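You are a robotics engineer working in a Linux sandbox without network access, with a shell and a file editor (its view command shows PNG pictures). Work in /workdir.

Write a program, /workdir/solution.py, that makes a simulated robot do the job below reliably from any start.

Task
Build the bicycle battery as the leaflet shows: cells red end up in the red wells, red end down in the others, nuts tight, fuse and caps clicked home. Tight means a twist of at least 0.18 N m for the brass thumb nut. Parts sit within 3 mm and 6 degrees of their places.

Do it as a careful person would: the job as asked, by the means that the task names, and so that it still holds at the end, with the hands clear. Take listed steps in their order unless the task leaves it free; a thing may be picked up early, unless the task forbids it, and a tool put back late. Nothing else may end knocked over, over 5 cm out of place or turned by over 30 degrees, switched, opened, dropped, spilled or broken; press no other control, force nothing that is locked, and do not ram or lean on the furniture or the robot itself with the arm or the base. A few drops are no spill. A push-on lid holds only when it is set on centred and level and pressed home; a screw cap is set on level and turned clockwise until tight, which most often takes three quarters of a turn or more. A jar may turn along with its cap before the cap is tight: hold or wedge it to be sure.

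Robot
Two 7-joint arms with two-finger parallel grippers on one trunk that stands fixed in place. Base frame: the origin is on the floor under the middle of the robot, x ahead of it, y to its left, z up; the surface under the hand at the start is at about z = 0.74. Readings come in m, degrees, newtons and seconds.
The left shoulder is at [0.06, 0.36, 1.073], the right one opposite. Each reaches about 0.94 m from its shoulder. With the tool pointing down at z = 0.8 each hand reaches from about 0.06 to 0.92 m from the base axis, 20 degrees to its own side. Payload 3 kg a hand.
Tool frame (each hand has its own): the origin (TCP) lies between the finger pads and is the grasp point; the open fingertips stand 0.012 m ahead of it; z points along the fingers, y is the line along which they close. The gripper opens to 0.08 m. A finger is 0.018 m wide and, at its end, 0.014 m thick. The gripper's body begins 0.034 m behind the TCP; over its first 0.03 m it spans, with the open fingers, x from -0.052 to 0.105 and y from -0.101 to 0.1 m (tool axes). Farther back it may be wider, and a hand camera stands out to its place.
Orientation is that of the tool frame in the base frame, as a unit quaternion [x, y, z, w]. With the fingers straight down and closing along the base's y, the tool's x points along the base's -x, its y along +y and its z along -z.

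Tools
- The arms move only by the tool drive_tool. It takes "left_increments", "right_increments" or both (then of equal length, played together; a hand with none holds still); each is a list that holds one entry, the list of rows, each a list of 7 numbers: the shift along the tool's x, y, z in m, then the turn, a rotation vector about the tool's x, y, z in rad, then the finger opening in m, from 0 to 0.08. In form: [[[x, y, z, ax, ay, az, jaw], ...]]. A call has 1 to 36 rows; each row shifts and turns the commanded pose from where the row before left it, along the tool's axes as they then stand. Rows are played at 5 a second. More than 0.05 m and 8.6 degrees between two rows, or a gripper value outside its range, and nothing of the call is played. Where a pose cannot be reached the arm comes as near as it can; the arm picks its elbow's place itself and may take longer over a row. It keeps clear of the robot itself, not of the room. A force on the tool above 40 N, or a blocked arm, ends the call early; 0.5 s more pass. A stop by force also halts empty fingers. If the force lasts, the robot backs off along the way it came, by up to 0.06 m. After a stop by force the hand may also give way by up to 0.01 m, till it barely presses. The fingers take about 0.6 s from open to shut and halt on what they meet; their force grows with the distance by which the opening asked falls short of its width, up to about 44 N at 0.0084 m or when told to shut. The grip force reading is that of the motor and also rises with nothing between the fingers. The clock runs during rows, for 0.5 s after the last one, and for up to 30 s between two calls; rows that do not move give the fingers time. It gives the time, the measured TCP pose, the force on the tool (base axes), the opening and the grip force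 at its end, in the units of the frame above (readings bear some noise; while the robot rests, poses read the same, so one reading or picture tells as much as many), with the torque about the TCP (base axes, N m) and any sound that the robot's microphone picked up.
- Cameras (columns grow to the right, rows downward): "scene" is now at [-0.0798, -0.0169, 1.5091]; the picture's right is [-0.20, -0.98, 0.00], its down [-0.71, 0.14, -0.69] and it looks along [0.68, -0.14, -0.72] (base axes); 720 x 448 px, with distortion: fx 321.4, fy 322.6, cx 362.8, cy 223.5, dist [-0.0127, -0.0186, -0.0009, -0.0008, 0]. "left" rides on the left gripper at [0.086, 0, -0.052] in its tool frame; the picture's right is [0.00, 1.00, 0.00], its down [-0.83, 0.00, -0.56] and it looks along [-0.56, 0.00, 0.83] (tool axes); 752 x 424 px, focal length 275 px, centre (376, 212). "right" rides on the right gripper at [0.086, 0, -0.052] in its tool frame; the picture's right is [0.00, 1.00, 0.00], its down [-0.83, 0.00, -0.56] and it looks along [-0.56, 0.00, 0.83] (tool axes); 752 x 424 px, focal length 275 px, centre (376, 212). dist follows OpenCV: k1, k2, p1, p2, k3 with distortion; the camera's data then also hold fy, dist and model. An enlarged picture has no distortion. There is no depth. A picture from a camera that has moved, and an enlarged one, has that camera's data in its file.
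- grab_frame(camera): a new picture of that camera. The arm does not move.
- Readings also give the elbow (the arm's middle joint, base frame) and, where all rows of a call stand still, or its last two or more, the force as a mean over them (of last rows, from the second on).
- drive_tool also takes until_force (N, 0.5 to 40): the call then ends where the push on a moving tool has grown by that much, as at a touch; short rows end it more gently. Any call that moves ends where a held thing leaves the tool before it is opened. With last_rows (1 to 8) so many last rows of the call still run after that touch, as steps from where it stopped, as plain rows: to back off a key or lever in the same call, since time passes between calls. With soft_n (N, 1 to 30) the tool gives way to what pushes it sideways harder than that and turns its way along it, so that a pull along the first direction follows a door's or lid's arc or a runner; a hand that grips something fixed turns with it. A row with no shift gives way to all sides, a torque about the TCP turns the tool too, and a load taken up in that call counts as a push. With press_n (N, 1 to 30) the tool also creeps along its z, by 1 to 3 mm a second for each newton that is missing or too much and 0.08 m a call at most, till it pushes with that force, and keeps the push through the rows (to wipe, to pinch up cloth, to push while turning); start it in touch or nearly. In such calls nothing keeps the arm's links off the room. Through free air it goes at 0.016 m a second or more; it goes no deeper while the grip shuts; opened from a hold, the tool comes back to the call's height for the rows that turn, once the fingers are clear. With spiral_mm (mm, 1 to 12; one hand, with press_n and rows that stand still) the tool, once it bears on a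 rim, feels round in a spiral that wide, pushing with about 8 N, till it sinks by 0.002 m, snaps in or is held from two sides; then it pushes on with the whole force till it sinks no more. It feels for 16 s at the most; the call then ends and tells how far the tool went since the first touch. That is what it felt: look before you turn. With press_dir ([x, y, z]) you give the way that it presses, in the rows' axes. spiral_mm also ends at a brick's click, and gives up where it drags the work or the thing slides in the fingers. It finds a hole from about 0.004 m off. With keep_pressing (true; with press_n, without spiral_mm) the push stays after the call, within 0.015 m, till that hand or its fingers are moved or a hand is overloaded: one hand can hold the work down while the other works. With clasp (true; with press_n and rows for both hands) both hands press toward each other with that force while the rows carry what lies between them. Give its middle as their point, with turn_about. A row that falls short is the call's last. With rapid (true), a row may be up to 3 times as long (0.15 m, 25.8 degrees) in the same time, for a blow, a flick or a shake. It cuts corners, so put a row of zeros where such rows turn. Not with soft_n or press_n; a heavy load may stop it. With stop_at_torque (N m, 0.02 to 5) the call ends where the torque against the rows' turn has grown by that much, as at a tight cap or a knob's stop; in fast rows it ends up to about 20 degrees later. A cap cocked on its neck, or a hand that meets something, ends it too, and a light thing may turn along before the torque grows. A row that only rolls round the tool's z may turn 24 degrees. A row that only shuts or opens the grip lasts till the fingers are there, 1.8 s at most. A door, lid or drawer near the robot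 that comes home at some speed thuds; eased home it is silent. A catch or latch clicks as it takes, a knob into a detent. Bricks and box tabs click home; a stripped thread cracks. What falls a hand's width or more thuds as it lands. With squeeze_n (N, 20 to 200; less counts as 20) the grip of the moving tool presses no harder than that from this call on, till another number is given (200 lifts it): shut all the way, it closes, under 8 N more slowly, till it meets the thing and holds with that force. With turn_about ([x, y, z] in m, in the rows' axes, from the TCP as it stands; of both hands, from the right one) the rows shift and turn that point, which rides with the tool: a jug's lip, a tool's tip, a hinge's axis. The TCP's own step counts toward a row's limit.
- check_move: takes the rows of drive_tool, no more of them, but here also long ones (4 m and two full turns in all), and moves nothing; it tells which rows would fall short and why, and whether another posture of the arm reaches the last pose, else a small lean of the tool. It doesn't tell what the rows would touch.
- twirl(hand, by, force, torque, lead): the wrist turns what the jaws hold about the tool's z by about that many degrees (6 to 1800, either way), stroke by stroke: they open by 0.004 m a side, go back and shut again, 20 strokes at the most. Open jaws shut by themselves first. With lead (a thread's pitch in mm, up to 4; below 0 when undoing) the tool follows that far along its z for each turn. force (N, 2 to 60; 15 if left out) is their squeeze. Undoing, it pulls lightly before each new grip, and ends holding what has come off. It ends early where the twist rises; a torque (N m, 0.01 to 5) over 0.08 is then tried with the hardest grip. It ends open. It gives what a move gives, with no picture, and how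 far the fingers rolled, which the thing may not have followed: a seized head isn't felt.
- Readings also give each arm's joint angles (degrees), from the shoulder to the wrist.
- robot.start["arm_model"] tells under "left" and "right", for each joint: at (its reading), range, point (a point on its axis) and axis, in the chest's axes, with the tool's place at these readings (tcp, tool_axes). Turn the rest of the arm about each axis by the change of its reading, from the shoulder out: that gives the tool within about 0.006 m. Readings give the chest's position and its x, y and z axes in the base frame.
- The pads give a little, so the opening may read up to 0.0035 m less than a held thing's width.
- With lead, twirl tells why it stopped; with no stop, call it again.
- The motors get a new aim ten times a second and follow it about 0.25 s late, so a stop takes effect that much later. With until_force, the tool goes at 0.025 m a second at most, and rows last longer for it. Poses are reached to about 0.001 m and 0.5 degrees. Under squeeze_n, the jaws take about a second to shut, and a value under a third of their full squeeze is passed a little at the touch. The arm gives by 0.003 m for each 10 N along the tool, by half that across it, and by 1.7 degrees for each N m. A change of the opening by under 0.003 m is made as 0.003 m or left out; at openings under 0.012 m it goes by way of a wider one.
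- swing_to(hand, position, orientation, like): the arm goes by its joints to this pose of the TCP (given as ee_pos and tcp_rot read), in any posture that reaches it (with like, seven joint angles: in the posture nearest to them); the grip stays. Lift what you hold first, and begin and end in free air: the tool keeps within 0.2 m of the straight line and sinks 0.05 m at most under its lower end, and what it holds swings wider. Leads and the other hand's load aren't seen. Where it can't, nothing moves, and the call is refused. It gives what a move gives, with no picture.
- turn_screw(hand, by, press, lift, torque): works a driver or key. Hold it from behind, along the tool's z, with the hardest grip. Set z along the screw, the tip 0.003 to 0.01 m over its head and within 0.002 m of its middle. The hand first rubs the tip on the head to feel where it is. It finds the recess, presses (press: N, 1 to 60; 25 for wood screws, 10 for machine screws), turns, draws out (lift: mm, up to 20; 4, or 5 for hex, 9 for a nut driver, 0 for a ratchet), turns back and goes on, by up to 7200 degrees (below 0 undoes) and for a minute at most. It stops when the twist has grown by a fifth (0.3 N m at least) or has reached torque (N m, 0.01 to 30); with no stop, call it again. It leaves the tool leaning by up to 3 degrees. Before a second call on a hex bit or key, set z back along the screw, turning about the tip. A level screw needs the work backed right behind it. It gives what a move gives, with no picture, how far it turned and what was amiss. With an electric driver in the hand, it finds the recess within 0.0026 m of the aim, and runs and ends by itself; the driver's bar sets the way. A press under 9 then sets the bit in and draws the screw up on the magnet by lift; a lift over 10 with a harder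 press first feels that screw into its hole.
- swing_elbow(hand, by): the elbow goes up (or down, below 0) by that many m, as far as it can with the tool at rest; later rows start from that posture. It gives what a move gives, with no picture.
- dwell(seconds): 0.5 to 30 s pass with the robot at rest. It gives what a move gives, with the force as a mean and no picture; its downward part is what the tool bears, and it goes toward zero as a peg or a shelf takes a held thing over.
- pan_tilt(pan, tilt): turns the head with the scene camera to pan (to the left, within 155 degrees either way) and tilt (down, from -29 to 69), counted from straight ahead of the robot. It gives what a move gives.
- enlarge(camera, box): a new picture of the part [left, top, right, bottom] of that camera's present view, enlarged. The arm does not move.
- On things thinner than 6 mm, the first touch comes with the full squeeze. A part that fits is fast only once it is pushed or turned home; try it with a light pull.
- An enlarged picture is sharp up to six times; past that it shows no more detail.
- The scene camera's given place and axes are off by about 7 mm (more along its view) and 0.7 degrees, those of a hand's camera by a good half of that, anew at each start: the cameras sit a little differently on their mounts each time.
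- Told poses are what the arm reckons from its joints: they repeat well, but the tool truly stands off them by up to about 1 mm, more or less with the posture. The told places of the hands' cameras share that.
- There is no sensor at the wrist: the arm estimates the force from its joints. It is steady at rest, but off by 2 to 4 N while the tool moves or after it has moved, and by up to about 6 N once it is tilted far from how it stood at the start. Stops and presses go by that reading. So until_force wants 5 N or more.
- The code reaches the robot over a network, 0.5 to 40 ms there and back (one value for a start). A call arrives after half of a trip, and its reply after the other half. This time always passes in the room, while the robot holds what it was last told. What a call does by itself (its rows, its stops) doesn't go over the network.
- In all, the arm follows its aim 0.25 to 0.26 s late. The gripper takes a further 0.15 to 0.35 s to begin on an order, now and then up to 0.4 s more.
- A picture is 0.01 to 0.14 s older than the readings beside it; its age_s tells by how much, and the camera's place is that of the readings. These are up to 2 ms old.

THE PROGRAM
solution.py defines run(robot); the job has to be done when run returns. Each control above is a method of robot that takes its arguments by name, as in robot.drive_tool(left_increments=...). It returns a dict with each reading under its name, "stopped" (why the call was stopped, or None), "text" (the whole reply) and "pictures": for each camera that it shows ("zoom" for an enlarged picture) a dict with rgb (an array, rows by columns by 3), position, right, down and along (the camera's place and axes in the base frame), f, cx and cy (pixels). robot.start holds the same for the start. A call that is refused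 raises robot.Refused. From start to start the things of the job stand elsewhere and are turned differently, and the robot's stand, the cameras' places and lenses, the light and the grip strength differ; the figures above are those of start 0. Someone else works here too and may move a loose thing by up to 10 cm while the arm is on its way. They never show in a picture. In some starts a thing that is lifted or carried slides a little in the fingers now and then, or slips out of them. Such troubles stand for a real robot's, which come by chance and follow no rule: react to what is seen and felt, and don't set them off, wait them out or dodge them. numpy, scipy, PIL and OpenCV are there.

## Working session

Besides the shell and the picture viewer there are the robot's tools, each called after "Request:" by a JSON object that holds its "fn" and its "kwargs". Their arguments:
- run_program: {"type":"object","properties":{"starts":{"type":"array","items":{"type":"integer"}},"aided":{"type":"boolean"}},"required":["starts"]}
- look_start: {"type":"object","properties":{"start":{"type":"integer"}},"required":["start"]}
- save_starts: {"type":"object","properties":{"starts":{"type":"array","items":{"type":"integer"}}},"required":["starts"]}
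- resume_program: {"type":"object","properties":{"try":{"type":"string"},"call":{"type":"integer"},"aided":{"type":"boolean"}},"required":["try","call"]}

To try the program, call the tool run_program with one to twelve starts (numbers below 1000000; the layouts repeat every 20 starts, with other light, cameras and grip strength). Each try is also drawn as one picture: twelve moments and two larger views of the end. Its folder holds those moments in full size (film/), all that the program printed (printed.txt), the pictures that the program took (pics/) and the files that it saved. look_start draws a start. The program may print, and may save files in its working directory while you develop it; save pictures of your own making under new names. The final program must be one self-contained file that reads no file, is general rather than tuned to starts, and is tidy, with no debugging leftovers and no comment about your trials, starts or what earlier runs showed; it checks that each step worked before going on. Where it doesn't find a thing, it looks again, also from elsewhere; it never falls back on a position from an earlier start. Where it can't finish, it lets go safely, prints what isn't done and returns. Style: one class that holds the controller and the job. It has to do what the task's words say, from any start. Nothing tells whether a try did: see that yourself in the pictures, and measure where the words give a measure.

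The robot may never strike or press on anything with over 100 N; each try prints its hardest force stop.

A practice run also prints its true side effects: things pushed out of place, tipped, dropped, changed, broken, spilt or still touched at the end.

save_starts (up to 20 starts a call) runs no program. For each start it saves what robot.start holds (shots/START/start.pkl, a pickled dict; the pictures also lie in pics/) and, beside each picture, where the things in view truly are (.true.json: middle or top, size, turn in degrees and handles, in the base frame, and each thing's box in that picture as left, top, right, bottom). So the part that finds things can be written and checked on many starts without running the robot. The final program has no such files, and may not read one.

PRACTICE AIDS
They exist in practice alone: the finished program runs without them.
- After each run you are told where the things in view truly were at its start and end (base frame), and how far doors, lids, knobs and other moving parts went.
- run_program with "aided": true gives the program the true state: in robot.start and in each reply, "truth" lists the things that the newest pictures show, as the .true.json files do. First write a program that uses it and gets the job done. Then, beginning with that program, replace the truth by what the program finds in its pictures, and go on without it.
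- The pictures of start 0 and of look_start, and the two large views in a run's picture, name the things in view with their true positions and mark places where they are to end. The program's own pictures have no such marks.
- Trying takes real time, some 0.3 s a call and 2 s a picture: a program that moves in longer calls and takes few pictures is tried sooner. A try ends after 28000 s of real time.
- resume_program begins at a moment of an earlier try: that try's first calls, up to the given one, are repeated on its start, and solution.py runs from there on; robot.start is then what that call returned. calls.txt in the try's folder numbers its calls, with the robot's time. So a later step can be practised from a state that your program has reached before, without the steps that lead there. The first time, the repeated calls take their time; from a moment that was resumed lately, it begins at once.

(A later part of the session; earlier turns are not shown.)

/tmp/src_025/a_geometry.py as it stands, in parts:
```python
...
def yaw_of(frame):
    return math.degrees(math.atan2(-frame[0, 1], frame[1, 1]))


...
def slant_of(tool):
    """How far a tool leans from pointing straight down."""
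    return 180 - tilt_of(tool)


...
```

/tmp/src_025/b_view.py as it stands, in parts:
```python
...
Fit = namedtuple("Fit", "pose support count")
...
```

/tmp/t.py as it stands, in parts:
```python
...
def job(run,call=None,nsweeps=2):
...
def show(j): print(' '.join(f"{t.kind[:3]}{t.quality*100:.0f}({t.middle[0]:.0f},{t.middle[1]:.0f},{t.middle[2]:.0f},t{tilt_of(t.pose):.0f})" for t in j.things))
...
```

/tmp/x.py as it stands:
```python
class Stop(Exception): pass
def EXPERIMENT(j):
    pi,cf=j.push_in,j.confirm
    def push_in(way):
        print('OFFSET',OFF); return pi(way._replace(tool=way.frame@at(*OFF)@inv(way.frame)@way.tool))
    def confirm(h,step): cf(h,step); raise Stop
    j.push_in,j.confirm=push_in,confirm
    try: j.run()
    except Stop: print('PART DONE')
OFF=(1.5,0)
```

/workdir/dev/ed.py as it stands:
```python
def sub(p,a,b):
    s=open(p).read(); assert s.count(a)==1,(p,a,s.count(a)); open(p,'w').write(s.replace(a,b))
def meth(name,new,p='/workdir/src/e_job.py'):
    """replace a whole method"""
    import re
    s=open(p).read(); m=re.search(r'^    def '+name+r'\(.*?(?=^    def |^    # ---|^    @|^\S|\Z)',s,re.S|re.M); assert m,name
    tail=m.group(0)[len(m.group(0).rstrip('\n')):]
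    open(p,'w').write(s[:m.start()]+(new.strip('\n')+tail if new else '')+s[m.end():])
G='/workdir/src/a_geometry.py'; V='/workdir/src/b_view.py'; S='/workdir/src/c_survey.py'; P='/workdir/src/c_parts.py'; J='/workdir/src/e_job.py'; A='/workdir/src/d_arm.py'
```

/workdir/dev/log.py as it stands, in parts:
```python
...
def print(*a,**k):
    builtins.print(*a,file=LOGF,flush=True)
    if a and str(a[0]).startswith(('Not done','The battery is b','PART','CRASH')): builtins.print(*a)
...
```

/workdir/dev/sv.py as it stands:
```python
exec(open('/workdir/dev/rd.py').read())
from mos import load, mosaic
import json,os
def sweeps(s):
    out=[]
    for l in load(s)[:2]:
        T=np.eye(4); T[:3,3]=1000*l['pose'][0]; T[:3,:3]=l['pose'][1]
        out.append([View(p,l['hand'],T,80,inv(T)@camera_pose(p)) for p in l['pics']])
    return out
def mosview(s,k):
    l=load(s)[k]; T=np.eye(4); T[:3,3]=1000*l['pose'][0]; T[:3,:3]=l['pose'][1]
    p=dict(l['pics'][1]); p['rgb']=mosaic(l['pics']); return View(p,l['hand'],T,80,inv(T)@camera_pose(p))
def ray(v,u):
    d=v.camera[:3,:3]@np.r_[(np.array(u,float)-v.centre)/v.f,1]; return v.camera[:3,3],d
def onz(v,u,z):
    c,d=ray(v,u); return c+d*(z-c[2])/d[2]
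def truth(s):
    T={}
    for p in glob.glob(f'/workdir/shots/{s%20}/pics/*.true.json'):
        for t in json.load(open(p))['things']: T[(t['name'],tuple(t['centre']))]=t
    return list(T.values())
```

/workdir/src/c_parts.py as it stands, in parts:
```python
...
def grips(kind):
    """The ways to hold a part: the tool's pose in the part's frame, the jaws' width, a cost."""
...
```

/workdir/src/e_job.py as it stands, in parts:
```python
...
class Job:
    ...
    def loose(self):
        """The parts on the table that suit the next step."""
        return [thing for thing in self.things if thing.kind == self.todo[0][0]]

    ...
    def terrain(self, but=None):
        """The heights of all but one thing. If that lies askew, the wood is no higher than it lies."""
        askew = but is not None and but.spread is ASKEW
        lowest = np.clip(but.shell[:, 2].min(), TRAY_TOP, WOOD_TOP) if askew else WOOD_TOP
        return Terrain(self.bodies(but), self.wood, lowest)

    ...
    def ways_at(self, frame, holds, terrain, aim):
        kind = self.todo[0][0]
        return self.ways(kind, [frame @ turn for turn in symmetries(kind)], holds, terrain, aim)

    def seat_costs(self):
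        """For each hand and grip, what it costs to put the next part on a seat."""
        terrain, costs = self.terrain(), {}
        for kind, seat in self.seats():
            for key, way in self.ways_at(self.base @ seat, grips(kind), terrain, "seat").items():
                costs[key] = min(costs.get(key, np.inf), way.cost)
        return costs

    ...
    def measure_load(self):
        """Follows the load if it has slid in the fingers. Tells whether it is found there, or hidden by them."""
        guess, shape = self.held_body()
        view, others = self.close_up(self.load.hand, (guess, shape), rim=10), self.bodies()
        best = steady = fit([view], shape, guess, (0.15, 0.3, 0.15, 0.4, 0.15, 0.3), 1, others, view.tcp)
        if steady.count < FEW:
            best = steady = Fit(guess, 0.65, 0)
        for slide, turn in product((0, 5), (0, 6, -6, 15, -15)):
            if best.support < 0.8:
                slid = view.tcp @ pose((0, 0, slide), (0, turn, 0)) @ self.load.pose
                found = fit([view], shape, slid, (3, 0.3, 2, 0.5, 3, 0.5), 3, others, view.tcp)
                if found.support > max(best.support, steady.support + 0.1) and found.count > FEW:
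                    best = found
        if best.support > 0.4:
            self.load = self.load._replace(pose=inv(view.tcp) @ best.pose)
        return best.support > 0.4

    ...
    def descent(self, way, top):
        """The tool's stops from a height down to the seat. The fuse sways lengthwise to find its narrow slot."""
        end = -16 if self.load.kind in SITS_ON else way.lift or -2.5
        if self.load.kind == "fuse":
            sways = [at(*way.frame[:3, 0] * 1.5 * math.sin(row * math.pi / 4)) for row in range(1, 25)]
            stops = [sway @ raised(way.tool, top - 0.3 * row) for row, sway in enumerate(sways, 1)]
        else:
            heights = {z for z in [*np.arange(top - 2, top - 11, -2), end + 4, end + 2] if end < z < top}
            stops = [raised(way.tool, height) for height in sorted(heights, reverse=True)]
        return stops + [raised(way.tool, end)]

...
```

```bash
cd /workdir && sed -n '/OFFSET/,$p' runs/031*/log.txt | cut -c1-230 | tail -30
```

```text
      play c383 push_in left ok=False {'until_force': 18} z=849.8 err=[ 0.28  1.23 20.55] rot=[-0.04 -0.15 -0.36] F=[-2.2, -0.4, 0.7] T=[0.04, -0.17, -0.09] jaw=18.4/28N stopped in row 31 (left hand): the force on the tool changed
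      fit#10 measure_load v6 s=0.95 n=108 d=[-0.07  0.06  0.36] r=[0.02 0.02 0.02]
      play c389 push_in left ok=False {'until_force': 18} z=848.4 err=[ 1.48  0.53 19.15] rot=[ 0.12 -0.2  -0.28] F=[-2.3, -1.3, -1.0] T=[0.08, -0.05, 0.01] jaw=18.0/28N stopped in row 29 (left hand): the force on the tool changed
      fit#11 measure_load v7 s=0.48 n=90 d=[-0.03 -0.06 -0.1 ] r=[ 0.   -0.03 -0.01]
      fit#12 measure_load v7 s=0.89 n=115 d=[ 0.35 -0.15  1.25] r=[ 3.26 -0.09 -0.01]
      play c395 push_in left ok=False {'until_force': 18} z=848.3 err=[ 0.68  0.13 19.05] rot=[ 0.19 -0.57 -0.29] F=[-1.7, 0.1, -1.6] T=[0.13, -0.2, 0.01] jaw=18.0/28N stopped in row 28 (left hand): the force on the tool changed b
      fit#13 measure_load v8 s=0.94 n=115 d=[0.   0.07 0.05] r=[0.01 0.02 0.01]
      fit#14 height_over_seat v9 s=0.41 n=76 d=[-0.46 -1.15  0.37] r=[ 0.02  0.25 -0.  ]
      fit#15 height_over_seat v9 s=0.88 n=100 d=[-0.45 -1.2   1.44] r=[-0.07  0.02 -0.02]
[675s c401]    swing left [41.7, 42.0, 3.5, 87.6, -70.2, 23.8, 88.7] -> [65.0, 39.2, -24.9, 92.2, -35.6, 15.8, 67.5]
[683s c404]    swing right [27.5, -62.3, -42.6, 140.7, -37.1, 93.0, 31.7] -> [-35.1, -41.0, -0.7, 143.9, -0.5, 76.7, -5.9]
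      fit#16 locate_battery v10 s=0.80 n=782 d=[-0.75  1.07 -0.25] r=[ 0.02  0.01 -0.36]
      fit#17 locate_battery v10 s=0.85 n=310 d=[-0.07 -0.2  -0.04] r=[ 0.01  0.   -0.02]
      play c407 press right ok=False {'until_force': 24} z=862.7 err=[ 3.92  0.58 26.3 ] rot=[-0.43 -0.64  0.42] F=[0.3, -0.4, 2.8] T=[0.05, 0.11, 0.03] jaw=0.0/22N stopped in row 27 (right hand): the force on the tool changed by 
      fit#18 height_over_seat v11 s=0.48 n=85 d=[ 0.16  0.32 -0.36] r=[ 0.12 -0.21  0.04]
      fit#19 height_over_seat v11 s=0.95 n=99 d=[0.44 0.36 0.87] r=[-0.22 -0.04  0.17]
      fit#20 locate_battery v12 s=0.74 n=782 d=[ 0.32  0.53 -0.13] r=[-0.03 -0.03 -0.08]
      fit#21 locate_battery v12 s=0.85 n=311 d=[ 0.5  -0.03 -0.15] r=[0.01 0.   0.08]
      play c412 press right ok=False {'until_force': 30} z=862.2 err=[ 4.5  -1.06 25.8 ] rot=[-0.32 -0.65  0.27] F=[0.0, -0.2, 2.7] T=[-0.05, 0.1, 0.1] jaw=0.0/22N stopped in row 30 (right hand): the force on the tool changed by a
      fit#22 height_over_seat v13 s=0.88 n=99 d=[-0.25  0.06  4.22] r=[-0.31  0.06 -0.04]
      fit#23 height_over_seat v13 s=0.87 n=99 d=[-0.31  0.08  1.02] r=[-0.3   0.04 -0.01]
      fit#24 locate_battery v14 s=0.79 n=783 d=[ 0.04 -0.1  -0.14] r=[-0.01 -0.03 -0.01]
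      fit#25 locate_battery v14 s=0.85 n=311 d=[ 0.42 -0.   -0.14] r=[ 0.01 -0.    0.07]
      >> ['heard: snap']
      play c417 press right ok=False {'until_force': 35} z=859.3 err=[ 1.56  0.68 22.9 ] rot=[ 0.1  -0.13 -0.4 ] F=[0.9, -0.3, 6.1] T=[-0.05, 0.29, 0.11] jaw=0.0/22N stopped in row 30 (right hand): the force on the tool changed by
      fit#26 height_over_seat v15 s=0.99 n=85 d=[0.14 0.87 0.23] r=[ 0.42 -0.2   0.13]
      fit#27 height_over_seat v15 s=0.42 n=98 d=[0.03 0.91 0.46] r=[ 0.02 -0.14 -0.03]
[713s c419] DONE fuse 15 base [ 638.37 -197.38] -105.1
PART DONE
[713s c419] END real 178s cpu 3s
```

```bash
cd /workdir && sed -i 's/way.frame\[:3, 0\] \* 1.5 \* math.sin/way.frame[:3, 0] * 2 * math.sin/' src/e_job.py && python3 dev/lg.py 028_start114 state 350 && echo "OFF=(0,0)" >> /tmp/x.py && ./mk dev/log.py /tmp/state.py /tmp/x.py
```

```text
(no output)
```

Request:
{"fn": "resume_program", "kwargs": {"try": "028_start114", "call": 350}}

```text
start 114: the program ran to its end; ended at 737 s after 141 calls; force stops 2, the hardest at 56 N; side effects: none; picture: runs/032_start114/film.png
truly, at the start (base frame, m): battery base middle [0.436, -0.086, 0.801], turned 178.0 degrees; lithium cell middle [0.544, 0.107, 0.78], turned -120.0 degrees; lithium cell middle [0.612, 0.227, 0.78], turned -120.0 degrees; lithium cell middle [0.61, 0.122, 0.78], turned -120.0 degrees; lithium cell middle [0.589, 0.187, 0.78], turned -120.0 degrees; lithium cell middle [0.587, 0.082, 0.78], turned -120.0 degrees; lithium cell middle [0.656, 0.202, 0.78], turned -120.0 degrees; lithium cell middle [0.567, 0.147, 0.78], turned -120.0 degrees; lithium cell middle [0.564, 0.042, 0.78], turned -120.0 degrees; lithium cell middle [0.633, 0.162,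 0.78], turned -120.0 degrees; lithium cell middle [0.521, 0.067, 0.78], turned -120.0 degrees; cell holder middle [0.343, -0.358, 0.759], turned -99.0 degrees; contact board middle [0.511, -0.35, 0.765], turned -90.0 degrees; battery cover middle [0.647, -0.419, 0.797], turned -60.0 degrees; spacer tube middle [0.663, -0.038, 0.758], turned -64.0 degrees; spacer tube middle [0.346, 0.033, 0.758], turned -126.0 degrees
truly, at the end (base frame, m): battery base middle [0.436, -0.086, 0.801], turned 178.0 degrees; lithium cell middle [0.487, -0.075, 0.783], turned 178.0 degrees; lithium cell middle [0.437, -0.073, 0.783], turned 163.0 degrees; lithium cell middle [0.486, -0.1, 0.783], turned -107.0 degrees; lithium cell middle [0.387, -0.071, 0.783], turned -152.0 degrees; lithium cell middle [0.462, -0.075, 0.783], turned -153.0 degrees; lithium cell middle [0.461, -0.099, 0.783], turned -137.0 degrees; lithium cell middle [0.412, -0.072, 0.783], turned -123.0 degrees; cell holder middle [0.437, -0.086, 0.812], turned 178.0 degrees; contact board middle [0.437, -0.086, 0.826], turned -2.0 degrees; battery cover middle [0.647, -0.419, 0.797], turned -60.0 degrees; spacer tube middle [0.51, -0.09, 0.788], turned -82.0 degrees; spacer tube middle [0.363, -0.084, 0.788], turned 172.0 degrees; blade fuse middle [0.437, -0.086, 0.838], turned 177.0 degrees; brass thumb nut middle [0.364, 0.1, 0.746], turned -93.0 degrees; brass thumb nut middle [0.43, 0.067, 0.746], turned 56.0 degrees
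PART DONE
```

```bash
cd /workdir && cat runs/032*/log.txt | cut -c1-200 | tail -40;  python3 dev/lg.py 028_start118 state 360 && ./mk dev/log.py /tmp/state.py /tmp/x.py
```

```text
      >> ['stops so far: 1, the hardest at 40 N']
      fit#126 height_over_seat v56 s=0.38 n=84 d=[-0.34 -0.01  0.42] r=[-0.02  0.09 -0.07]
      fit#127 height_over_seat v56 s=0.58 n=113 d=[0.56 0.08 2.59] r=[ 0.02  0.45 -0.02]
      fit#128 height_over_seat v56 s=0.30 n=119 d=[2.21 0.82 1.84] r=[-1.61 -0.76 -0.98]
      fit#129 height_over_seat v56 s=0.50 n=115 d=[ 1.58 -0.4   0.73] r=[-4.64 14.3   8.46]
      fit#130 height_over_seat v56 s=0.77 n=96 d=[-0.26 -3.98 -0.28] r=[ 5.16 -6.69 -1.53]
      fit#131 height_over_seat v56 s=0.32 n=116 d=[-0.56 -0.65  1.38] r=[-5.14  0.65  2.99]
fuse: it doesn't go down
      >> ['stops so far: 1, the hardest at 40 N']
      >> ['stops so far: 1, the hardest at 40 N']
      >> ['stops so far: 1, the hardest at 40 N']
[715s c481] identify 7s missing {} base (array([435.04, -86.64]), 177.6)
      lea69(794,-97) cov65(646,-420) nut94(362,100) cap93(457,5) nut91(429,67) cap86(331,-363) fus46(796,525)
      >> ['stops so far: 1, the hardest at 40 N']
      >> ['stops so far: 1, the hardest at 40 N']
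      fit#132 locate_battery v71 s=0.79 n=742 d=[ 1.82  0.   -0.05] r=[ 0.07 -0.02 -0.14]
      fit#133 locate_battery v71 s=0.79 n=301 d=[0.21 0.31 0.25] r=[-0.    0.01  0.02]
      fit#134 height_over_seat v72 s=0.40 n=85 d=[-0.45 -0.08  0.1 ] r=[-0.04  0.14 -0.06]
      fit#135 height_over_seat v72 s=0.58 n=133 d=[0.28 0.06 1.18] r=[-0.03  0.76 -0.24]
      fit#136 height_over_seat v72 s=0.22 n=109 d=[ 1.33 -0.55 -0.05] r=[-0.07 -0.67  1.63]
      fit#137 height_over_seat v72 s=0.49 n=109 d=[1.26 0.94 1.77] r=[-2.78  8.56  5.71]
      fit#138 height_over_seat v72 s=0.78 n=96 d=[-0.46 -3.96 -0.29] r=[ 5.54 -6.73 -1.49]
      fit#139 height_over_seat v72 s=0.34 n=113 d=[-0.93 -1.72  0.72] r=[-2.12 -1.66  1.04]
      fit#140 height_over_seat v73 s=0.39 n=85 d=[-0.56 -0.11  0.04] r=[ 0.03  0.23 -0.12]
      fit#141 height_over_seat v73 s=0.55 n=133 d=[ 0.13 -0.14  4.13] r=[ 0.01  0.75 -0.17]
      fit#142 height_over_seat v73 s=0.29 n=111 d=[ 1.48 -0.31  0.23] r=[-2.67  3.11 -0.79]
      fit#143 height_over_seat v73 s=0.36 n=118 d=[0.89 1.06 1.24] r=[-4.05  3.06  7.28]
      fit#144 height_over_seat v73 s=0.77 n=96 d=[-0.6  -3.94 -0.28] r=[ 5.55 -6.74 -1.54]
      fit#145 height_over_seat v73 s=0.28 n=109 d=[-1.1  -1.31  0.85] r=[-1.22 -1.56  0.26]
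      >> ['stops so far: 1, the hardest at 40 N']
      fit#146 locate_battery v74 s=0.79 n=746 d=[-0.54  0.11 -0.32] r=[ 0.08 -0.05 -0.03]
      fit#147 locate_battery v74 s=0.80 n=301 d=[0.19 0.32 0.24] r=[ 0.   -0.    0.04]
      >> ['heard: snap', 'stops so far: 2, the hardest at 56 N']
      play c489 press left ok=False {'until_force': 24} z=860.3 err=[ 0.85 -4.58 23.9 ] rot=[-0.58 -0.56  0.2 ] F=[-2.1, 1.8, 2.5] T=[-0.01, 0.25, 0.24] jaw=0.3/1N stopped in row 27 (left hand): the f
      >> ['stops so far: 2, the hardest at 56 N']
      fit#148 height_over_seat v75 s=0.79 n=84 d=[ 0.97 -0.05  0.55] r=[ 0.36 -0.01 -0.21]
      fit#149 height_over_seat v75 s=0.79 n=84 d=[ 0.98  0.03 -2.66] r=[ 0.37 -0.01 -0.21]
[738s c491] DONE fuse 15 base [436.31 -86.53] 177.4
PART DONE
[738s c491] END real 376s cpu 36s
```

Request:
{"fn": "resume_program", "kwargs": {"try": "028_start118", "call": 360}}

```text
start 118: the program ran to its end; ended at 622 s after 26 calls; force stops 0; side effects: none; picture: runs/033_start118/film.png
truly, at the start (base frame, m): battery base middle [0.698, -0.156, 0.801], turned -160.0 degrees; lithium cell middle [0.714, 0.066, 0.78], turned -82.0 degrees; lithium cell middle [0.695, 0.203, 0.78], turned -82.0 degrees; lithium cell middle [0.757, 0.119, 0.78], turned -82.0 degrees; lithium cell middle [0.701, 0.157, 0.78], turned -82.0 degrees; lithium cell middle [0.764, 0.073, 0.78], turned -82.0 degrees; lithium cell middle [0.744, 0.21, 0.78], turned -82.0 degrees; lithium cell middle [0.708, 0.112, 0.78], turned -82.0 degrees; lithium cell middle [0.77, 0.028, 0.78], turned -82.0 degrees; lithium cell middle [0.751, 0.164, 0.78], turned -82.0 degrees; lithium cell middle [0.721, 0.021, 0.78], turned -82.0 degrees; cell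 holder middle [0.475, -0.361, 0.759], turned 81.0 degrees; contact board middle [0.59, -0.366, 0.765], turned -82.0 degrees; battery cover middle [0.751, -0.353, 0.797], turned 107.0 degrees; spacer tube middle [0.54, 0.253, 0.758], turned -162.0 degrees; spacer tube middle [0.581, 0.033, 0.758], turned -29.0 degrees
truly, at the end (base frame, m): battery base middle [0.698, -0.156, 0.801], turned -160.0 degrees; lithium cell middle [0.694, -0.144, 0.783], turned -123.0 degrees; lithium cell middle [0.646, -0.16, 0.783], turned -126.0 degrees; lithium cell middle [0.67, -0.152, 0.783], turned -77.0 degrees; lithium cell middle [0.741, -0.127, 0.783], turned -81.0 degrees; lithium cell middle [0.718, -0.136, 0.783], turned -93.0 degrees; cell holder middle [0.698, -0.156, 0.812], turned 20.0 degrees; contact board middle [0.697, -0.156, 0.826], turned 20.0 degrees; battery cover middle [0.751, -0.353, 0.797], turned 107.0 degrees; spacer tube middle [0.628, -0.181, 0.788], turned 20.0 degrees; blade fuse middle [0.697, -0.156, 0.837], turned -161.0 degrees; brass thumb nut middle [0.577, 0.114, 0.746], turned -120.0 degrees; brass thumb nut middle [0.477, -0.02, 0.746], turned -30.0 degrees; socket cap middle [0.527, -0.144, 0.747], turned 143.0 degrees; socket cap middle [0.577, -0.073, 0.747], turned 107.0 degrees; leaflet middle [0.949, -0.202, 0.873], turned -89.0 degrees
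PART DONE
```

```bash
cd /workdir && cat runs/033*/log.txt | cut -c1-200 | tail -40
```

```text
      fit#18 inspect v0 s=0.10 n=97 d=[ 0.24 -2.92 -0.03] r=[ 0.01 -0.   -0.36]
      fit#19 look_closely v0 s=0.73 n=86 d=[ 0.19  0.08 -0.11] r=[0.5  0.02 0.03]
      play c365 lower right ok=True {'until_force': 10} z=796.8 err=[1.59 0.99 1.34] rot=[-0.01  0.06 -0.2 ] F=[-1.8, -1.7, -1.2] T=[0.22, -0.29, 0.02] jaw=32.3/0N None
      fit#20 inspect v1 s=0.62 n=242 d=[-0.12  0.04  0.59] r=[0.02 0.   0.63]
      fit#21 inspect v1 s=0.75 n=237 d=[ 0.89  0.37 -0.55] r=[ 2.96 -0.27 -0.28]
      fit#22 inspect v1 s=0.68 n=198 d=[ 2.19  0.7  -1.41] r=[ 4.93 -1.4  -0.32]
      fit#23 inspect v1 s=0.61 n=252 d=[ 5.71  2.71 -1.39] r=[19.69 -1.09 -1.5 ]
      fit#24 inspect v1 s=0.73 n=256 d=[ 2.01 -1.84 -0.67] r=[ 3.02 -7.69  1.68]
      fit#25 inspect v1 s=0.67 n=255 d=[-0.58  1.96 -0.04] r=[ 2.06  5.89 -2.57]
      fit#26 look_closely v1 s=0.57 n=155 d=[ 0.39  0.19 -0.3 ] r=[ 0.21 -0.07 -0.  ]
      play c367 lower right ok=True {'until_force': 7} z=769.8 err=[-0.28 -0.45 -0.66] rot=[-0.01  0.08 -0.15] F=[-1.2, -2.4, 1.2] T=[0.35, -0.22, 0.11] jaw=32.3/0N None
[592s c367] GRASP fuse right at [ 457.88 -116.53  760.87] tilt 1 slant 1 grip [ 0.  0. 20.] q [ 12.  25.  15. 141. -22.  15.  18.]
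      play c368 grasp right ok=True {'squeeze_n': 40} z=770.1 err=[0.7 0.2 0.3] rot=[ 0. -0.  0.] F=[-1.1, -3.1, 1.2] T=[0.42, -0.23, 0.11] jaw=18.1/35N None
      fit#27 grasp v2 s=0.53 n=109 d=[ 0.41  0.21 -0.12] r=[ 0.02  0.01 -0.41]
[596s c370] INSERT fuse [0. 0.] cost 1.5 lift 0.0 slant 0 held [-0.2  -0.03  2.16]
      fit#28 measure_load v3 s=0.66 n=109 d=[0.05 0.04 0.  ] r=[-0.04 -0.1   0.03]
      fit#29 measure_load v3 s=0.84 n=109 d=[ 0.01  0.12 -0.3 ] r=[-2.62 -0.28  0.14]
      fit#30 locate_battery v4 s=0.83 n=800 d=[-0.12  1.73  0.08] r=[ 0.01  0.02 -0.28]
      fit#31 locate_battery v4 s=0.90 n=318 d=[ 0.16 -0.34 -0.13] r=[ 0.    0.01 -0.11]
      play c374 lower right ok=True {'until_force': 10} z=860.7 err=[-0.01  0.13  0.27] rot=[ 0.03  0.01 -0.19] F=[-2.1, -1.9, 0.1] T=[0.36, -0.19, 0.14] jaw=18.1/35N None
      fit#32 locate_battery v5 s=0.82 n=718 d=[ 0.02 -0.01 -0.07] r=[-0.01  0.02 -0.05]
      fit#33 locate_battery v5 s=0.94 n=243 d=[ 0.16 -0.32 -0.06] r=[-0.01  0.01 -0.12]
OFFSET (0, 0)
      play c377 push_in right ok=False {'until_force': 18} z=854.3 err=[ 0.48 -0.09 20.47] rot=[-0.28 -0.04  0.18] F=[0.5, -2.9, -0.5] T=[0.39, -0.05, -0.06] jaw=18.1/36N stopped in row 30 (right hand
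      fit#34 measure_load v6 s=0.80 n=76 d=[0.05 0.   0.  ] r=[-0.   -0.05  0.02]
      fit#35 height_over_seat v7 s=0.26 n=85 d=[-0.46 -0.35  2.31] r=[ 0.02  0.13 -0.06]
      fit#36 height_over_seat v7 s=0.33 n=86 d=[ 0.27  0.14 -0.75] r=[ 0.03 -0.   -0.01]
      fit#37 height_over_seat v7 s=0.27 n=106 d=[0.11 0.45 0.5 ] r=[-0.94  1.13 -1.24]
      fit#38 height_over_seat v7 s=0.29 n=101 d=[ 0.02 -0.28 -0.21] r=[ 0.88  0.11 -1.7 ]
      fit#39 height_over_seat v7 s=0.96 n=96 d=[-0.04 -1.82 -0.48] r=[ 4.9  11.86 -3.08]
      fit#40 height_over_seat v7 s=0.96 n=96 d=[-0.91 -2.14 -0.49] r=[ 5.1   0.21 -2.38]
      fit#41 locate_battery v8 s=0.83 n=790 d=[-0.04 -0.02 -0.23] r=[0.   0.02 0.07]
      fit#42 locate_battery v8 s=0.87 n=313 d=[ 0.13 -0.17 -0.09] r=[-0.    0.01 -0.06]
      >> ['heard: snap']
      play c384 press right ok=False {'until_force': 24} z=860.0 err=[ 6.52  0.86 23.6 ] rot=[-1.21 -0.12  0.22] F=[0.1, -2.4, 2.0] T=[0.32, -0.09, 0.1] jaw=0.0/23N stopped in row 29 (right hand): the
      fit#43 height_over_seat v9 s=0.80 n=93 d=[-1.04  0.08  0.24] r=[ 0.46  0.4  -0.08]
      fit#44 height_over_seat v9 s=0.80 n=93 d=[-1.07  0.15 -2.96] r=[ 0.47  0.4  -0.08]
[622s c386] DONE fuse 15 base [ 698.71 -155.31] -160.7
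PART DONE
[622s c386] END real 75s cpu 3s
```

```bash
cd /workdir && grep -v "fit#\|stops so far: 1, the hardest at 40 N'\]$" runs/032*/log.txt | cut -c1-220 | head -60
```

```text
      play c356 lower right ok=True {'until_force': 10} z=795.6 err=[ 0.75 -0.65  0.45] rot=[-0.08  0.18  0.03] F=[-0.8, -0.2, -0.1] T=[-0.21, -0.06, 0.23] jaw=17.0/0N None
      play c358 lower right ok=True {'until_force': 7} z=771.1 err=[ 0.2  -0.05  0.94] rot=[-0.16  0.09 -0.03] F=[0.7, -0.4, -0.1] T=[-0.14, 0.06, 0.11] jaw=17.0/0N None
[546s c358] GRASP fuse right at [ 541.9  -194.24  762.34] tilt 1 slant 1 grip [ 0.  0. 20.] q [  7.  28.  10. 133. -13.  19. -69.]
      play c359 grasp right ok=True {'squeeze_n': 40} z=771.1 err=[0.1 0.  0. ] rot=[-0.  0.  0.] F=[0.7, -0.3, 0.0] T=[-0.15, 0.06, 0.12] jaw=4.4/23N None
[550s c361] INSERT fuse [0. 0.] cost 0.7 lift 0.0 slant 0 held [-0.07  0.    1.56]
      play c366 lower right ok=True {'until_force': 10} z=858.8 err=[ 0.34 -0.42 -0.12] rot=[-0.13  0.08  0.01] F=[0.5, -1.9, 1.0] T=[0.03, -0.07, 0.2] jaw=4.4/23N None
OFFSET (0, 0)
      play c371 push_in right ok=False {'until_force': 18} z=855.4 err=[ 0.59  0.94 23.08] rot=[0.33 0.07 0.22] F=[-0.2, -1.5, -0.6] T=[0.17, -0.03, 0.19] jaw=4.4/23N stopped in row 27 (right hand): the force on the tool
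      play c375 push_in right ok=False {'until_force': 18} z=855.1 err=[-0.31 -0.36 22.78] rot=[-0.3  -0.27 -0.17] F=[0.5, -1.2, 0.9] T=[-0.05, 0.12, 0.21] jaw=4.4/24N stopped in row 25 (right hand): the force on the too
      play c381 push_in right ok=False {'until_force': 18} z=855.2 err=[ 0.29  1.04 22.88] rot=[0.33 0.3  0.22] F=[-0.1, -1.0, 0.5] T=[-0.21, 0.03, 0.15] jaw=4.4/23N stopped in row 22 (right hand): the force on the tool 
      play c388 press right ok=False {'until_force': 24} z=864.2 err=[ 0.06  0.85 27.8 ] rot=[-0.01 -0.32  0.3 ] F=[-1.0, -1.7, 3.6] T=[0.12, -0.16, -0.05] jaw=0.0/16N stopped in row 24 (right hand): the force on the too
      play c393 press right ok=False {'until_force': 30} z=864.5 err=[-0.19  0.94 28.1 ] rot=[ 0.16 -0.16  0.02] F=[-0.5, -2.0, 3.6] T=[0.07, -0.01, 0.01] jaw=0.0/18N stopped in row 26 (right hand): the force on the tool
      play c398 press right ok=False {'until_force': 35} z=864.3 err=[ 0.96  2.41 27.9 ] rot=[ 0.81 -0.18  0.02] F=[-1.6, -1.6, 5.8] T=[-0.09, 0.1, 0.15] jaw=0.0/18N stopped in row 27 (right hand): the force on the tool 
      play c403 press right ok=False {'until_force': 38} z=864.2 err=[ 1.59  2.26 27.8 ] rot=[ 0.56 -0.42 -0.04] F=[-1.1, -1.4, 4.8] T=[0.01, -0.01, 0.18] jaw=0.0/0N stopped in row 27 (right hand): the force on the tool 
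fuse: it doesn't go down
[638s c423] identify 7s missing {'fuse': 1} base (array([435.72, -87.52]), 177.7)
      lea73(795,-97) cov72(646,-419) nut96(363,100) cap94(458,4) nut92(429,66) cap88(332,-363)
[653s c440] identify 12s missing {} base (array([435.72, -87.52]), 177.7)
      lea73(795,-97) cov72(646,-419) nut96(363,100) cap94(458,4) nut92(429,66) cap88(332,-363) fus53(817,520)
      play c447 press left ok=False {'until_force': 24} z=864.6 err=[ 0.84 -2.31 28.2 ] rot=[-0.41 -0.07 -0.16] F=[1.3, 0.7, 0.4] T=[0.08, 0.27, 0.1] jaw=0.0/18N stopped in row 28 (left hand): the force on the tool chang
      play c452 press left ok=False {'until_force': 30} z=864.4 err=[ 1.4  -1.35 28.  ] rot=[-0.17 -0.16  0.37] F=[1.8, 1.0, 1.8] T=[-0.1, 0.2, 0.11] jaw=0.0/18N stopped in row 27 (left hand): the force on the tool chang
      play c457 press left ok=False {'until_force': 35} z=864.1 err=[ 0.92 -1.42 27.7 ] rot=[-0.17 -0.32  0.12] F=[0.5, -0.6, 2.5] T=[0.03, 0.13, 0.08] jaw=0.0/18N stopped in row 28 (left hand): the force on the tool cha
      play c462 press left ok=False {'until_force': 38} z=863.0 err=[-0.28 -5.81 26.6 ] rot=[-0.83 -0.79  0.19] F=[-1.2, -0.6, 4.1] T=[0.18, 0.29, 0.04] jaw=0.0/18N stopped in row 29 (left hand): the force on the tool ch
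fuse: it doesn't go down
[715s c481] identify 7s missing {} base (array([435.04, -86.64]), 177.6)
      lea69(794,-97) cov65(646,-420) nut94(362,100) cap93(457,5) nut91(429,67) cap86(331,-363) fus46(796,525)
      >> ['heard: snap', 'stops so far: 2, the hardest at 56 N']
      play c489 press left ok=False {'until_force': 24} z=860.3 err=[ 0.85 -4.58 23.9 ] rot=[-0.58 -0.56  0.2 ] F=[-2.1, 1.8, 2.5] T=[-0.01, 0.25, 0.24] jaw=0.3/1N stopped in row 27 (left hand): the force on the tool pas
      >> ['stops so far: 2, the hardest at 56 N']
[738s c491] DONE fuse 15 base [436.31 -86.53] 177.4
PART DONE
[738s c491] END real 376s cpu 36s
```

```bash
cd /workdir && sed -n '/GRASP fuse/,/c388 press/p' runs/032*/log.txt | grep "fit#" | cut -c1-130 | head -70
```

```text
      fit#9 grasp v2 s=0.34 n=35 d=[-0.37  0.18  0.02] r=[0.01 0.04 0.31]
      fit#10 measure_load v3 s=0.86 n=35 d=[0.03 0.26 0.03] r=[ 0.04  0.02 -0.  ]
      fit#11 measure_load v3 s=0.91 n=35 d=[ 0.13  0.26 -0.57] r=[ 0.06  1.69 -0.01]
      fit#12 measure_load v3 s=0.95 n=37 d=[ 0.57  0.21 -0.04] r=[ 0.05 -0.18  0.02]
      fit#13 measure_load v3 s=0.93 n=30 d=[-1.42  0.32  0.39] r=[ 0.04  1.69 -0.03]
      fit#14 measure_load v3 s=0.85 n=66 d=[0.36 0.16 0.58] r=[ 0.03 -1.17  0.05]
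      fit#15 locate_battery v4 s=0.79 n=350 d=[-1.03  0.4   0.49] r=[ 0.   -0.05  0.01]
      fit#16 locate_battery v4 s=0.96 n=190 d=[ 0.63 -0.16 -0.02] r=[ 0.   -0.01  0.17]
      fit#17 locate_battery v5 s=0.79 n=220 d=[ 1.   -0.14  0.29] r=[ 0.02 -0.01 -0.25]
      fit#18 locate_battery v5 s=0.94 n=155 d=[-0.02  0.02  0.19] r=[ 0.   -0.01  0.22]
      fit#19 measure_load v6 s=0.61 n=66 d=[-0.01 -0.04 -0.02] r=[-0.06  0.   -0.01]
      fit#20 measure_load v6 s=0.64 n=72 d=[-0.75  0.    0.09] r=[-0.03  1.34  0.01]
      fit#21 measure_load v6 s=0.64 n=74 d=[ 1.3  -0.09 -0.64] r=[-0.05 -1.81  0.04]
      fit#22 measure_load v6 s=0.56 n=55 d=[ 0.16 -0.02  0.17] r=[-0.02 -1.18 -0.  ]
      fit#23 measure_load v6 s=0.59 n=80 d=[ 1.1  -0.11 -1.7 ] r=[-0.02 -0.38 -0.04]
      fit#24 measure_load v6 s=0.65 n=23 d=[-0.27  0.02 -0.7 ] r=[-0.01  2.39 -0.  ]
      fit#25 measure_load v6 s=0.47 n=55 d=[-1.14  0.1  -0.95] r=[0.16 0.99 0.05]
      fit#26 measure_load v6 s=0.53 n=47 d=[0.32 0.02 0.13] r=[0.08 0.32 0.04]
      fit#27 measure_load v6 s=0.45 n=49 d=[-0.94  0.06 -0.85] r=[ 0.13 -0.33  0.03]
      fit#28 measure_load v6 s=0.53 n=53 d=[ 1.32 -0.06 -0.29] r=[ 0.06 -1.52  0.07]
      fit#29 measure_load v6 s=0.37 n=27 d=[ 0.46  0.08 -0.38] r=[-0.02  0.06 -0.05]
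      fit#30 measure_load v7 s=0.59 n=66 d=[ 0.01 -0.01  0.02] r=[-0.03 -0.01  0.  ]
      fit#31 measure_load v7 s=0.61 n=72 d=[-0.32 -0.02  0.31] r=[-0.11 -0.25  0.01]
      fit#32 measure_load v7 s=0.60 n=77 d=[ 0.48 -0.07  0.08] r=[-0.05 -2.44 -0.01]
      fit#33 measure_load v7 s=0.69 n=35 d=[ 0.9  -0.05 -0.06] r=[-0.01 -1.79 -0.01]
      fit#34 measure_load v7 s=0.53 n=74 d=[ 1.04 -0.06 -1.64] r=[-0.02 -0.25  0.03]
      fit#35 measure_load v7 s=0.57 n=23 d=[-0.28  0.06 -0.65] r=[0.02 2.42 0.01]
      fit#36 measure_load v7 s=0.59 n=49 d=[ 0.08 -0.03 -1.  ] r=[-0.03 -0.57  0.03]
      fit#37 measure_load v7 s=0.56 n=50 d=[-0.   -0.05 -1.25] r=[-0.05  0.05  0.05]
      fit#38 measure_load v7 s=0.54 n=46 d=[-1.01 -0.02 -0.54] r=[-0.04  0.47  0.03]
      fit#39 measure_load v7 s=0.45 n=58 d=[ 0.08 -0.    0.11] r=[ 0.   -1.04  0.09]
      fit#40 measure_load v7 s=0.63 n=27 d=[-0.45  0.27  0.79] r=[-0.1  -0.26 -0.11]
      fit#41 measure_load v8 s=0.65 n=66 d=[-0.   -0.05  0.01] r=[-0.13 -0.   -0.04]
      fit#42 measure_load v8 s=0.68 n=62 d=[ 0.65 -0.07 -0.15] r=[-0.14 -1.3  -0.03]
      fit#43 measure_load v8 s=0.57 n=76 d=[ 0.37 -0.08 -0.11] r=[-0.16 -1.19 -0.05]
      fit#44 measure_load v8 s=0.65 n=37 d=[ 1.   -0.08 -0.11] r=[-0.06 -1.85 -0.03]
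      fit#45 measure_load v8 s=0.53 n=80 d=[ 0.39 -0.1  -1.46] r=[-0.14  0.71 -0.08]
      fit#46 measure_load v8 s=0.60 n=25 d=[-0.62  0.   -0.28] r=[-0.04  1.7  -0.01]
      fit#47 measure_load v8 s=0.56 n=54 d=[-0.77  0.1  -0.33] r=[ 0.15 -1.62  0.01]
      fit#48 measure_load v8 s=0.60 n=48 d=[-0.28 -0.02  0.9 ] r=[-0.04  1.76  0.02]
      fit#49 measure_load v8 s=0.53 n=47 d=[-0.63  0.06 -1.11] r=[ 0.1   0.88 -0.  ]
      fit#50 measure_load v8 s=0.49 n=53 d=[ 0.72 -0.09 -0.13] r=[-0.07 -0.3   0.01]
      fit#51 measure_load v8 s=0.58 n=45 d=[-1.29  0.08  0.21] r=[ 0.05 -0.82  0.02]
      fit#52 height_over_seat v9 s=0.69 n=89 d=[-0.46  0.03  2.54] r=[ 0.41  0.11 -0.18]
      fit#53 height_over_seat v9 s=0.70 n=89 d=[-0.58  0.04 -0.65] r=[ 0.41  0.12 -0.18]
      fit#54 locate_battery v10 s=0.84 n=789 d=[-0.1   0.36  0.33] r=[ 0.01 -0.02  0.5 ]
      fit#55 locate_battery v10 s=0.92 n=313 d=[ 0.18 -0.17  0.2 ] r=[-0.01  0.01 -0.04]
```

```bash
cd /workdir && python3 dev/lg.py 032 9 10 14 19 v9 v10
```

```text
(no output)
```

View /workdir/v/a.png

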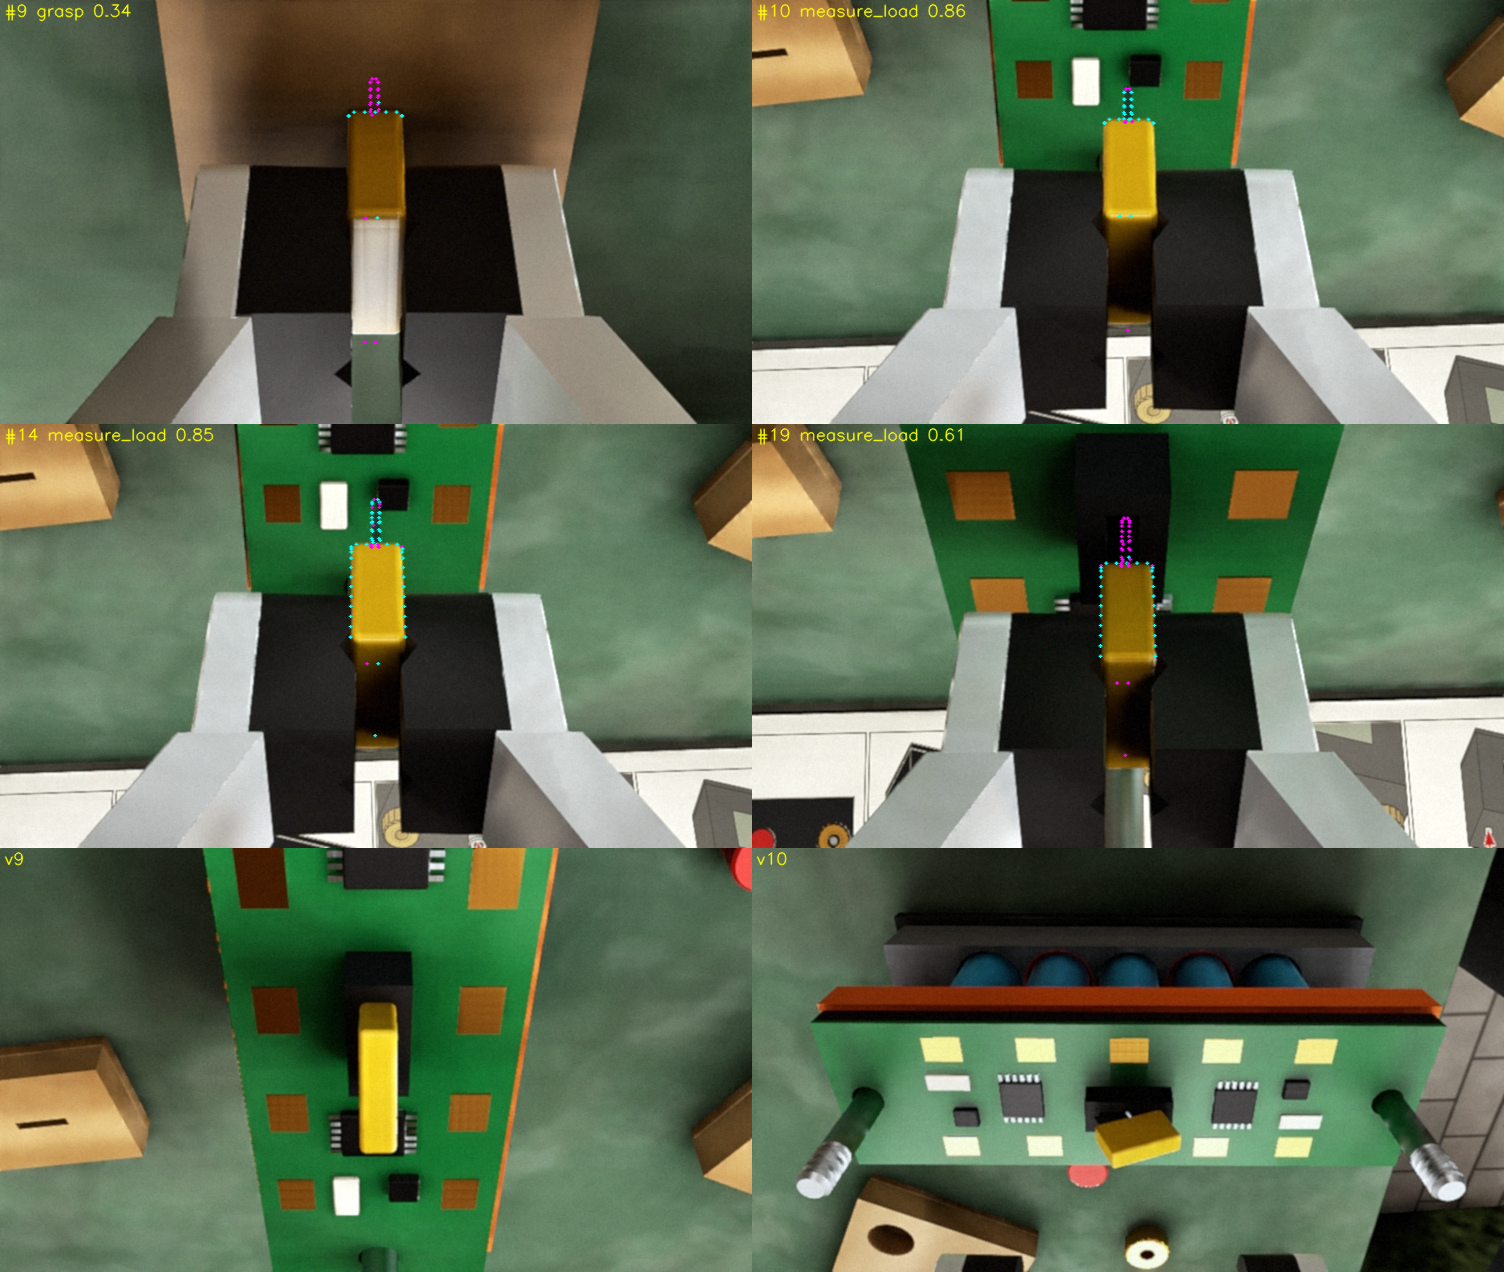

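```bash
cd /workdir && python3 - <<'E'
exec(open('/workdir/dev/ed.py').read())
sub(J,'best = steady = Fit(guess, 0.65, 0)','best = steady = Fit(guess, 0.5 + steady.support / 2, 0)')
E
cp dev/oj.py /tmp/t.py; cat >> /tmp/t.py <<'E'
j=job('028_start114',350); show(j)
holds=grips('fuse'); onward=j.seat_costs(); th=j.loose()[0]; print(yaw_of(th.pose),yaw_of(j.base))
for k,w in j.ways_at(th.pose,holds,j.terrain(th),'take').items():
    print(k,holds[k[1]].width,holds[k[1]].cost,'slant %.0f take %.1f lift %.1f seat %.1f'%(slant_of(w.tool),w.cost,w.lift,onward.get(k,np.inf)))
print({k:round(v,1) for k,v in onward.items()}, j.out)
E
./mk; python3 /tmp/t.py
```

```text
lea100(796,-98,874,t57) cov100(645,-420,793,t0) cap100(458,4,747,t0) fus100(540,-194,761,t1) nut100(363,99,746,t0) nut100(430,66,746,t0) cap100(331,-363,747,t0)
91.47018856239865 177.67027846456048
('left', 46) 5.2 7.4 slant 13 take 12.7 lift 1.5 seat 9.2
('right', 45) 5.2 5.0 slant 1 take 6.9 lift 1.8 seat 5.6
('right', 46) 5.2 7.4 slant 11 take 11.0 lift 1.4 seat 9.1
('right', 47) 5.2 7.4 slant 13 take 10.2 lift 1.5 seat 9.1
('right', 48) 5.2 9.8 slant 25 take 14.0 lift 0.6 seat 12.5
('right', 49) 5.2 9.8 slant 25 take 13.4 lift 0.6 seat 15.3
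('right', 50) 5.2 12.2 slant 37 take 17.2 lift 0.0 seat 21.5
{('left', 0): np.float64(1.7), ('left', 1): np.float64(8.0), ('left', 2): np.float64(8.0), ('left', 3): np.float64(12.7), ('left', 4): np.float64(12.7), ('left', 45): np.float64(5.8), ('left', 46): np.float64(9.2), ('left', 47): np.float64(9.2), ('left', 48): np.float64(12.7), ('left', 49): np.float64(13.7), ('left', 50): np.float64(20.5), ('left', 52): np.float64(24.0), ('right', 0): np.float64(1.9), ('right', 1): np.float64(8.2), ('right', 2): np.float64(8.2), ('right', 3): np.float64(12.8), ('right', 4): np.float64(13.1), ('right', 45): np.float64(5.6), ('right', 46): np.float64(9.1), ('right', 47): np.float64(9.1), ('right', 48): np.float64(12.5), ('right', 49): np.float64(15.3), ('right', 50): np.float64(21.5), ('right', 52): np.float64(25.0)} {'right'}
```

```bash
cd /workdir && python3 dev/lg.py 028_start114 state 350 && ./mk dev/log.py /tmp/state.py /tmp/x.py
```

```text
(no output)
```

Request:
{"fn": "resume_program", "kwargs": {"try": "028_start114", "call": 350}}

```text
start 114: the program ran to its end; ended at 592 s after 36 calls; force stops 0; side effects: none; picture: runs/034_start114/film.png
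truly, at the start (base frame, m): battery base middle [0.436, -0.086, 0.801], turned 178.0 degrees; lithium cell middle [0.544, 0.107, 0.78], turned -120.0 degrees; lithium cell middle [0.612, 0.227, 0.78], turned -120.0 degrees; lithium cell middle [0.61, 0.122, 0.78], turned -120.0 degrees; lithium cell middle [0.589, 0.187, 0.78], turned -120.0 degrees; lithium cell middle [0.587, 0.082, 0.78], turned -120.0 degrees; lithium cell middle [0.656, 0.202, 0.78], turned -120.0 degrees; lithium cell middle [0.567, 0.147, 0.78], turned -120.0 degrees; lithium cell middle [0.564, 0.042, 0.78], turned -120.0 degrees; lithium cell middle [0.633, 0.162, 0.78], turned -120.0 degrees; lithium cell middle [0.521, 0.067, 0.78], turned -120.0 degrees; cell holder middle [0.343, -0.358, 0.759], turned -99.0 degrees; contact board middle [0.511, -0.35, 0.765], turned -90.0 degrees; battery cover middle [0.647, -0.419, 0.797], turned -60.0 degrees; spacer tube middle [0.663, -0.038, 0.758], turned -64.0 degrees; spacer tube middle [0.346, 0.033, 0.758], turned -126.0 degrees
truly, at the end (base frame, m): battery base middle [0.436, -0.086, 0.801], turned 178.0 degrees; cell holder middle [0.436, -0.086, 0.812], turned 178.0 degrees; contact board middle [0.436, -0.087, 0.826], turned -2.0 degrees; battery cover middle [0.647, -0.419, 0.797], turned -60.0 degrees; spacer tube middle [0.362, -0.084, 0.788], turned 172.0 degrees; blade fuse middle [0.437, -0.087, 0.837], turned 178.0 degrees; brass thumb nut middle [0.364, 0.1, 0.746], turned -93.0 degrees; brass thumb nut middle [0.43, 0.067, 0.746], turned 56.0 degrees; socket cap middle [0.459, 0.005, 0.747], turned 124.0 degrees; socket cap middle [0.334, -0.361, 0.747], turned 146.0 degrees; fuse block middle [0.543, -0.194, 0.747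], turned -84.0 degrees; parts board middle [0.47, -0.35, 0.748], turned -90.0 degrees; cell rack middle [0.588, 0.135, 0.75], turned -120.0 degrees; leaflet middle [0.802, -0.09, 0.873], turned -89.0 degrees
PART DONE
```

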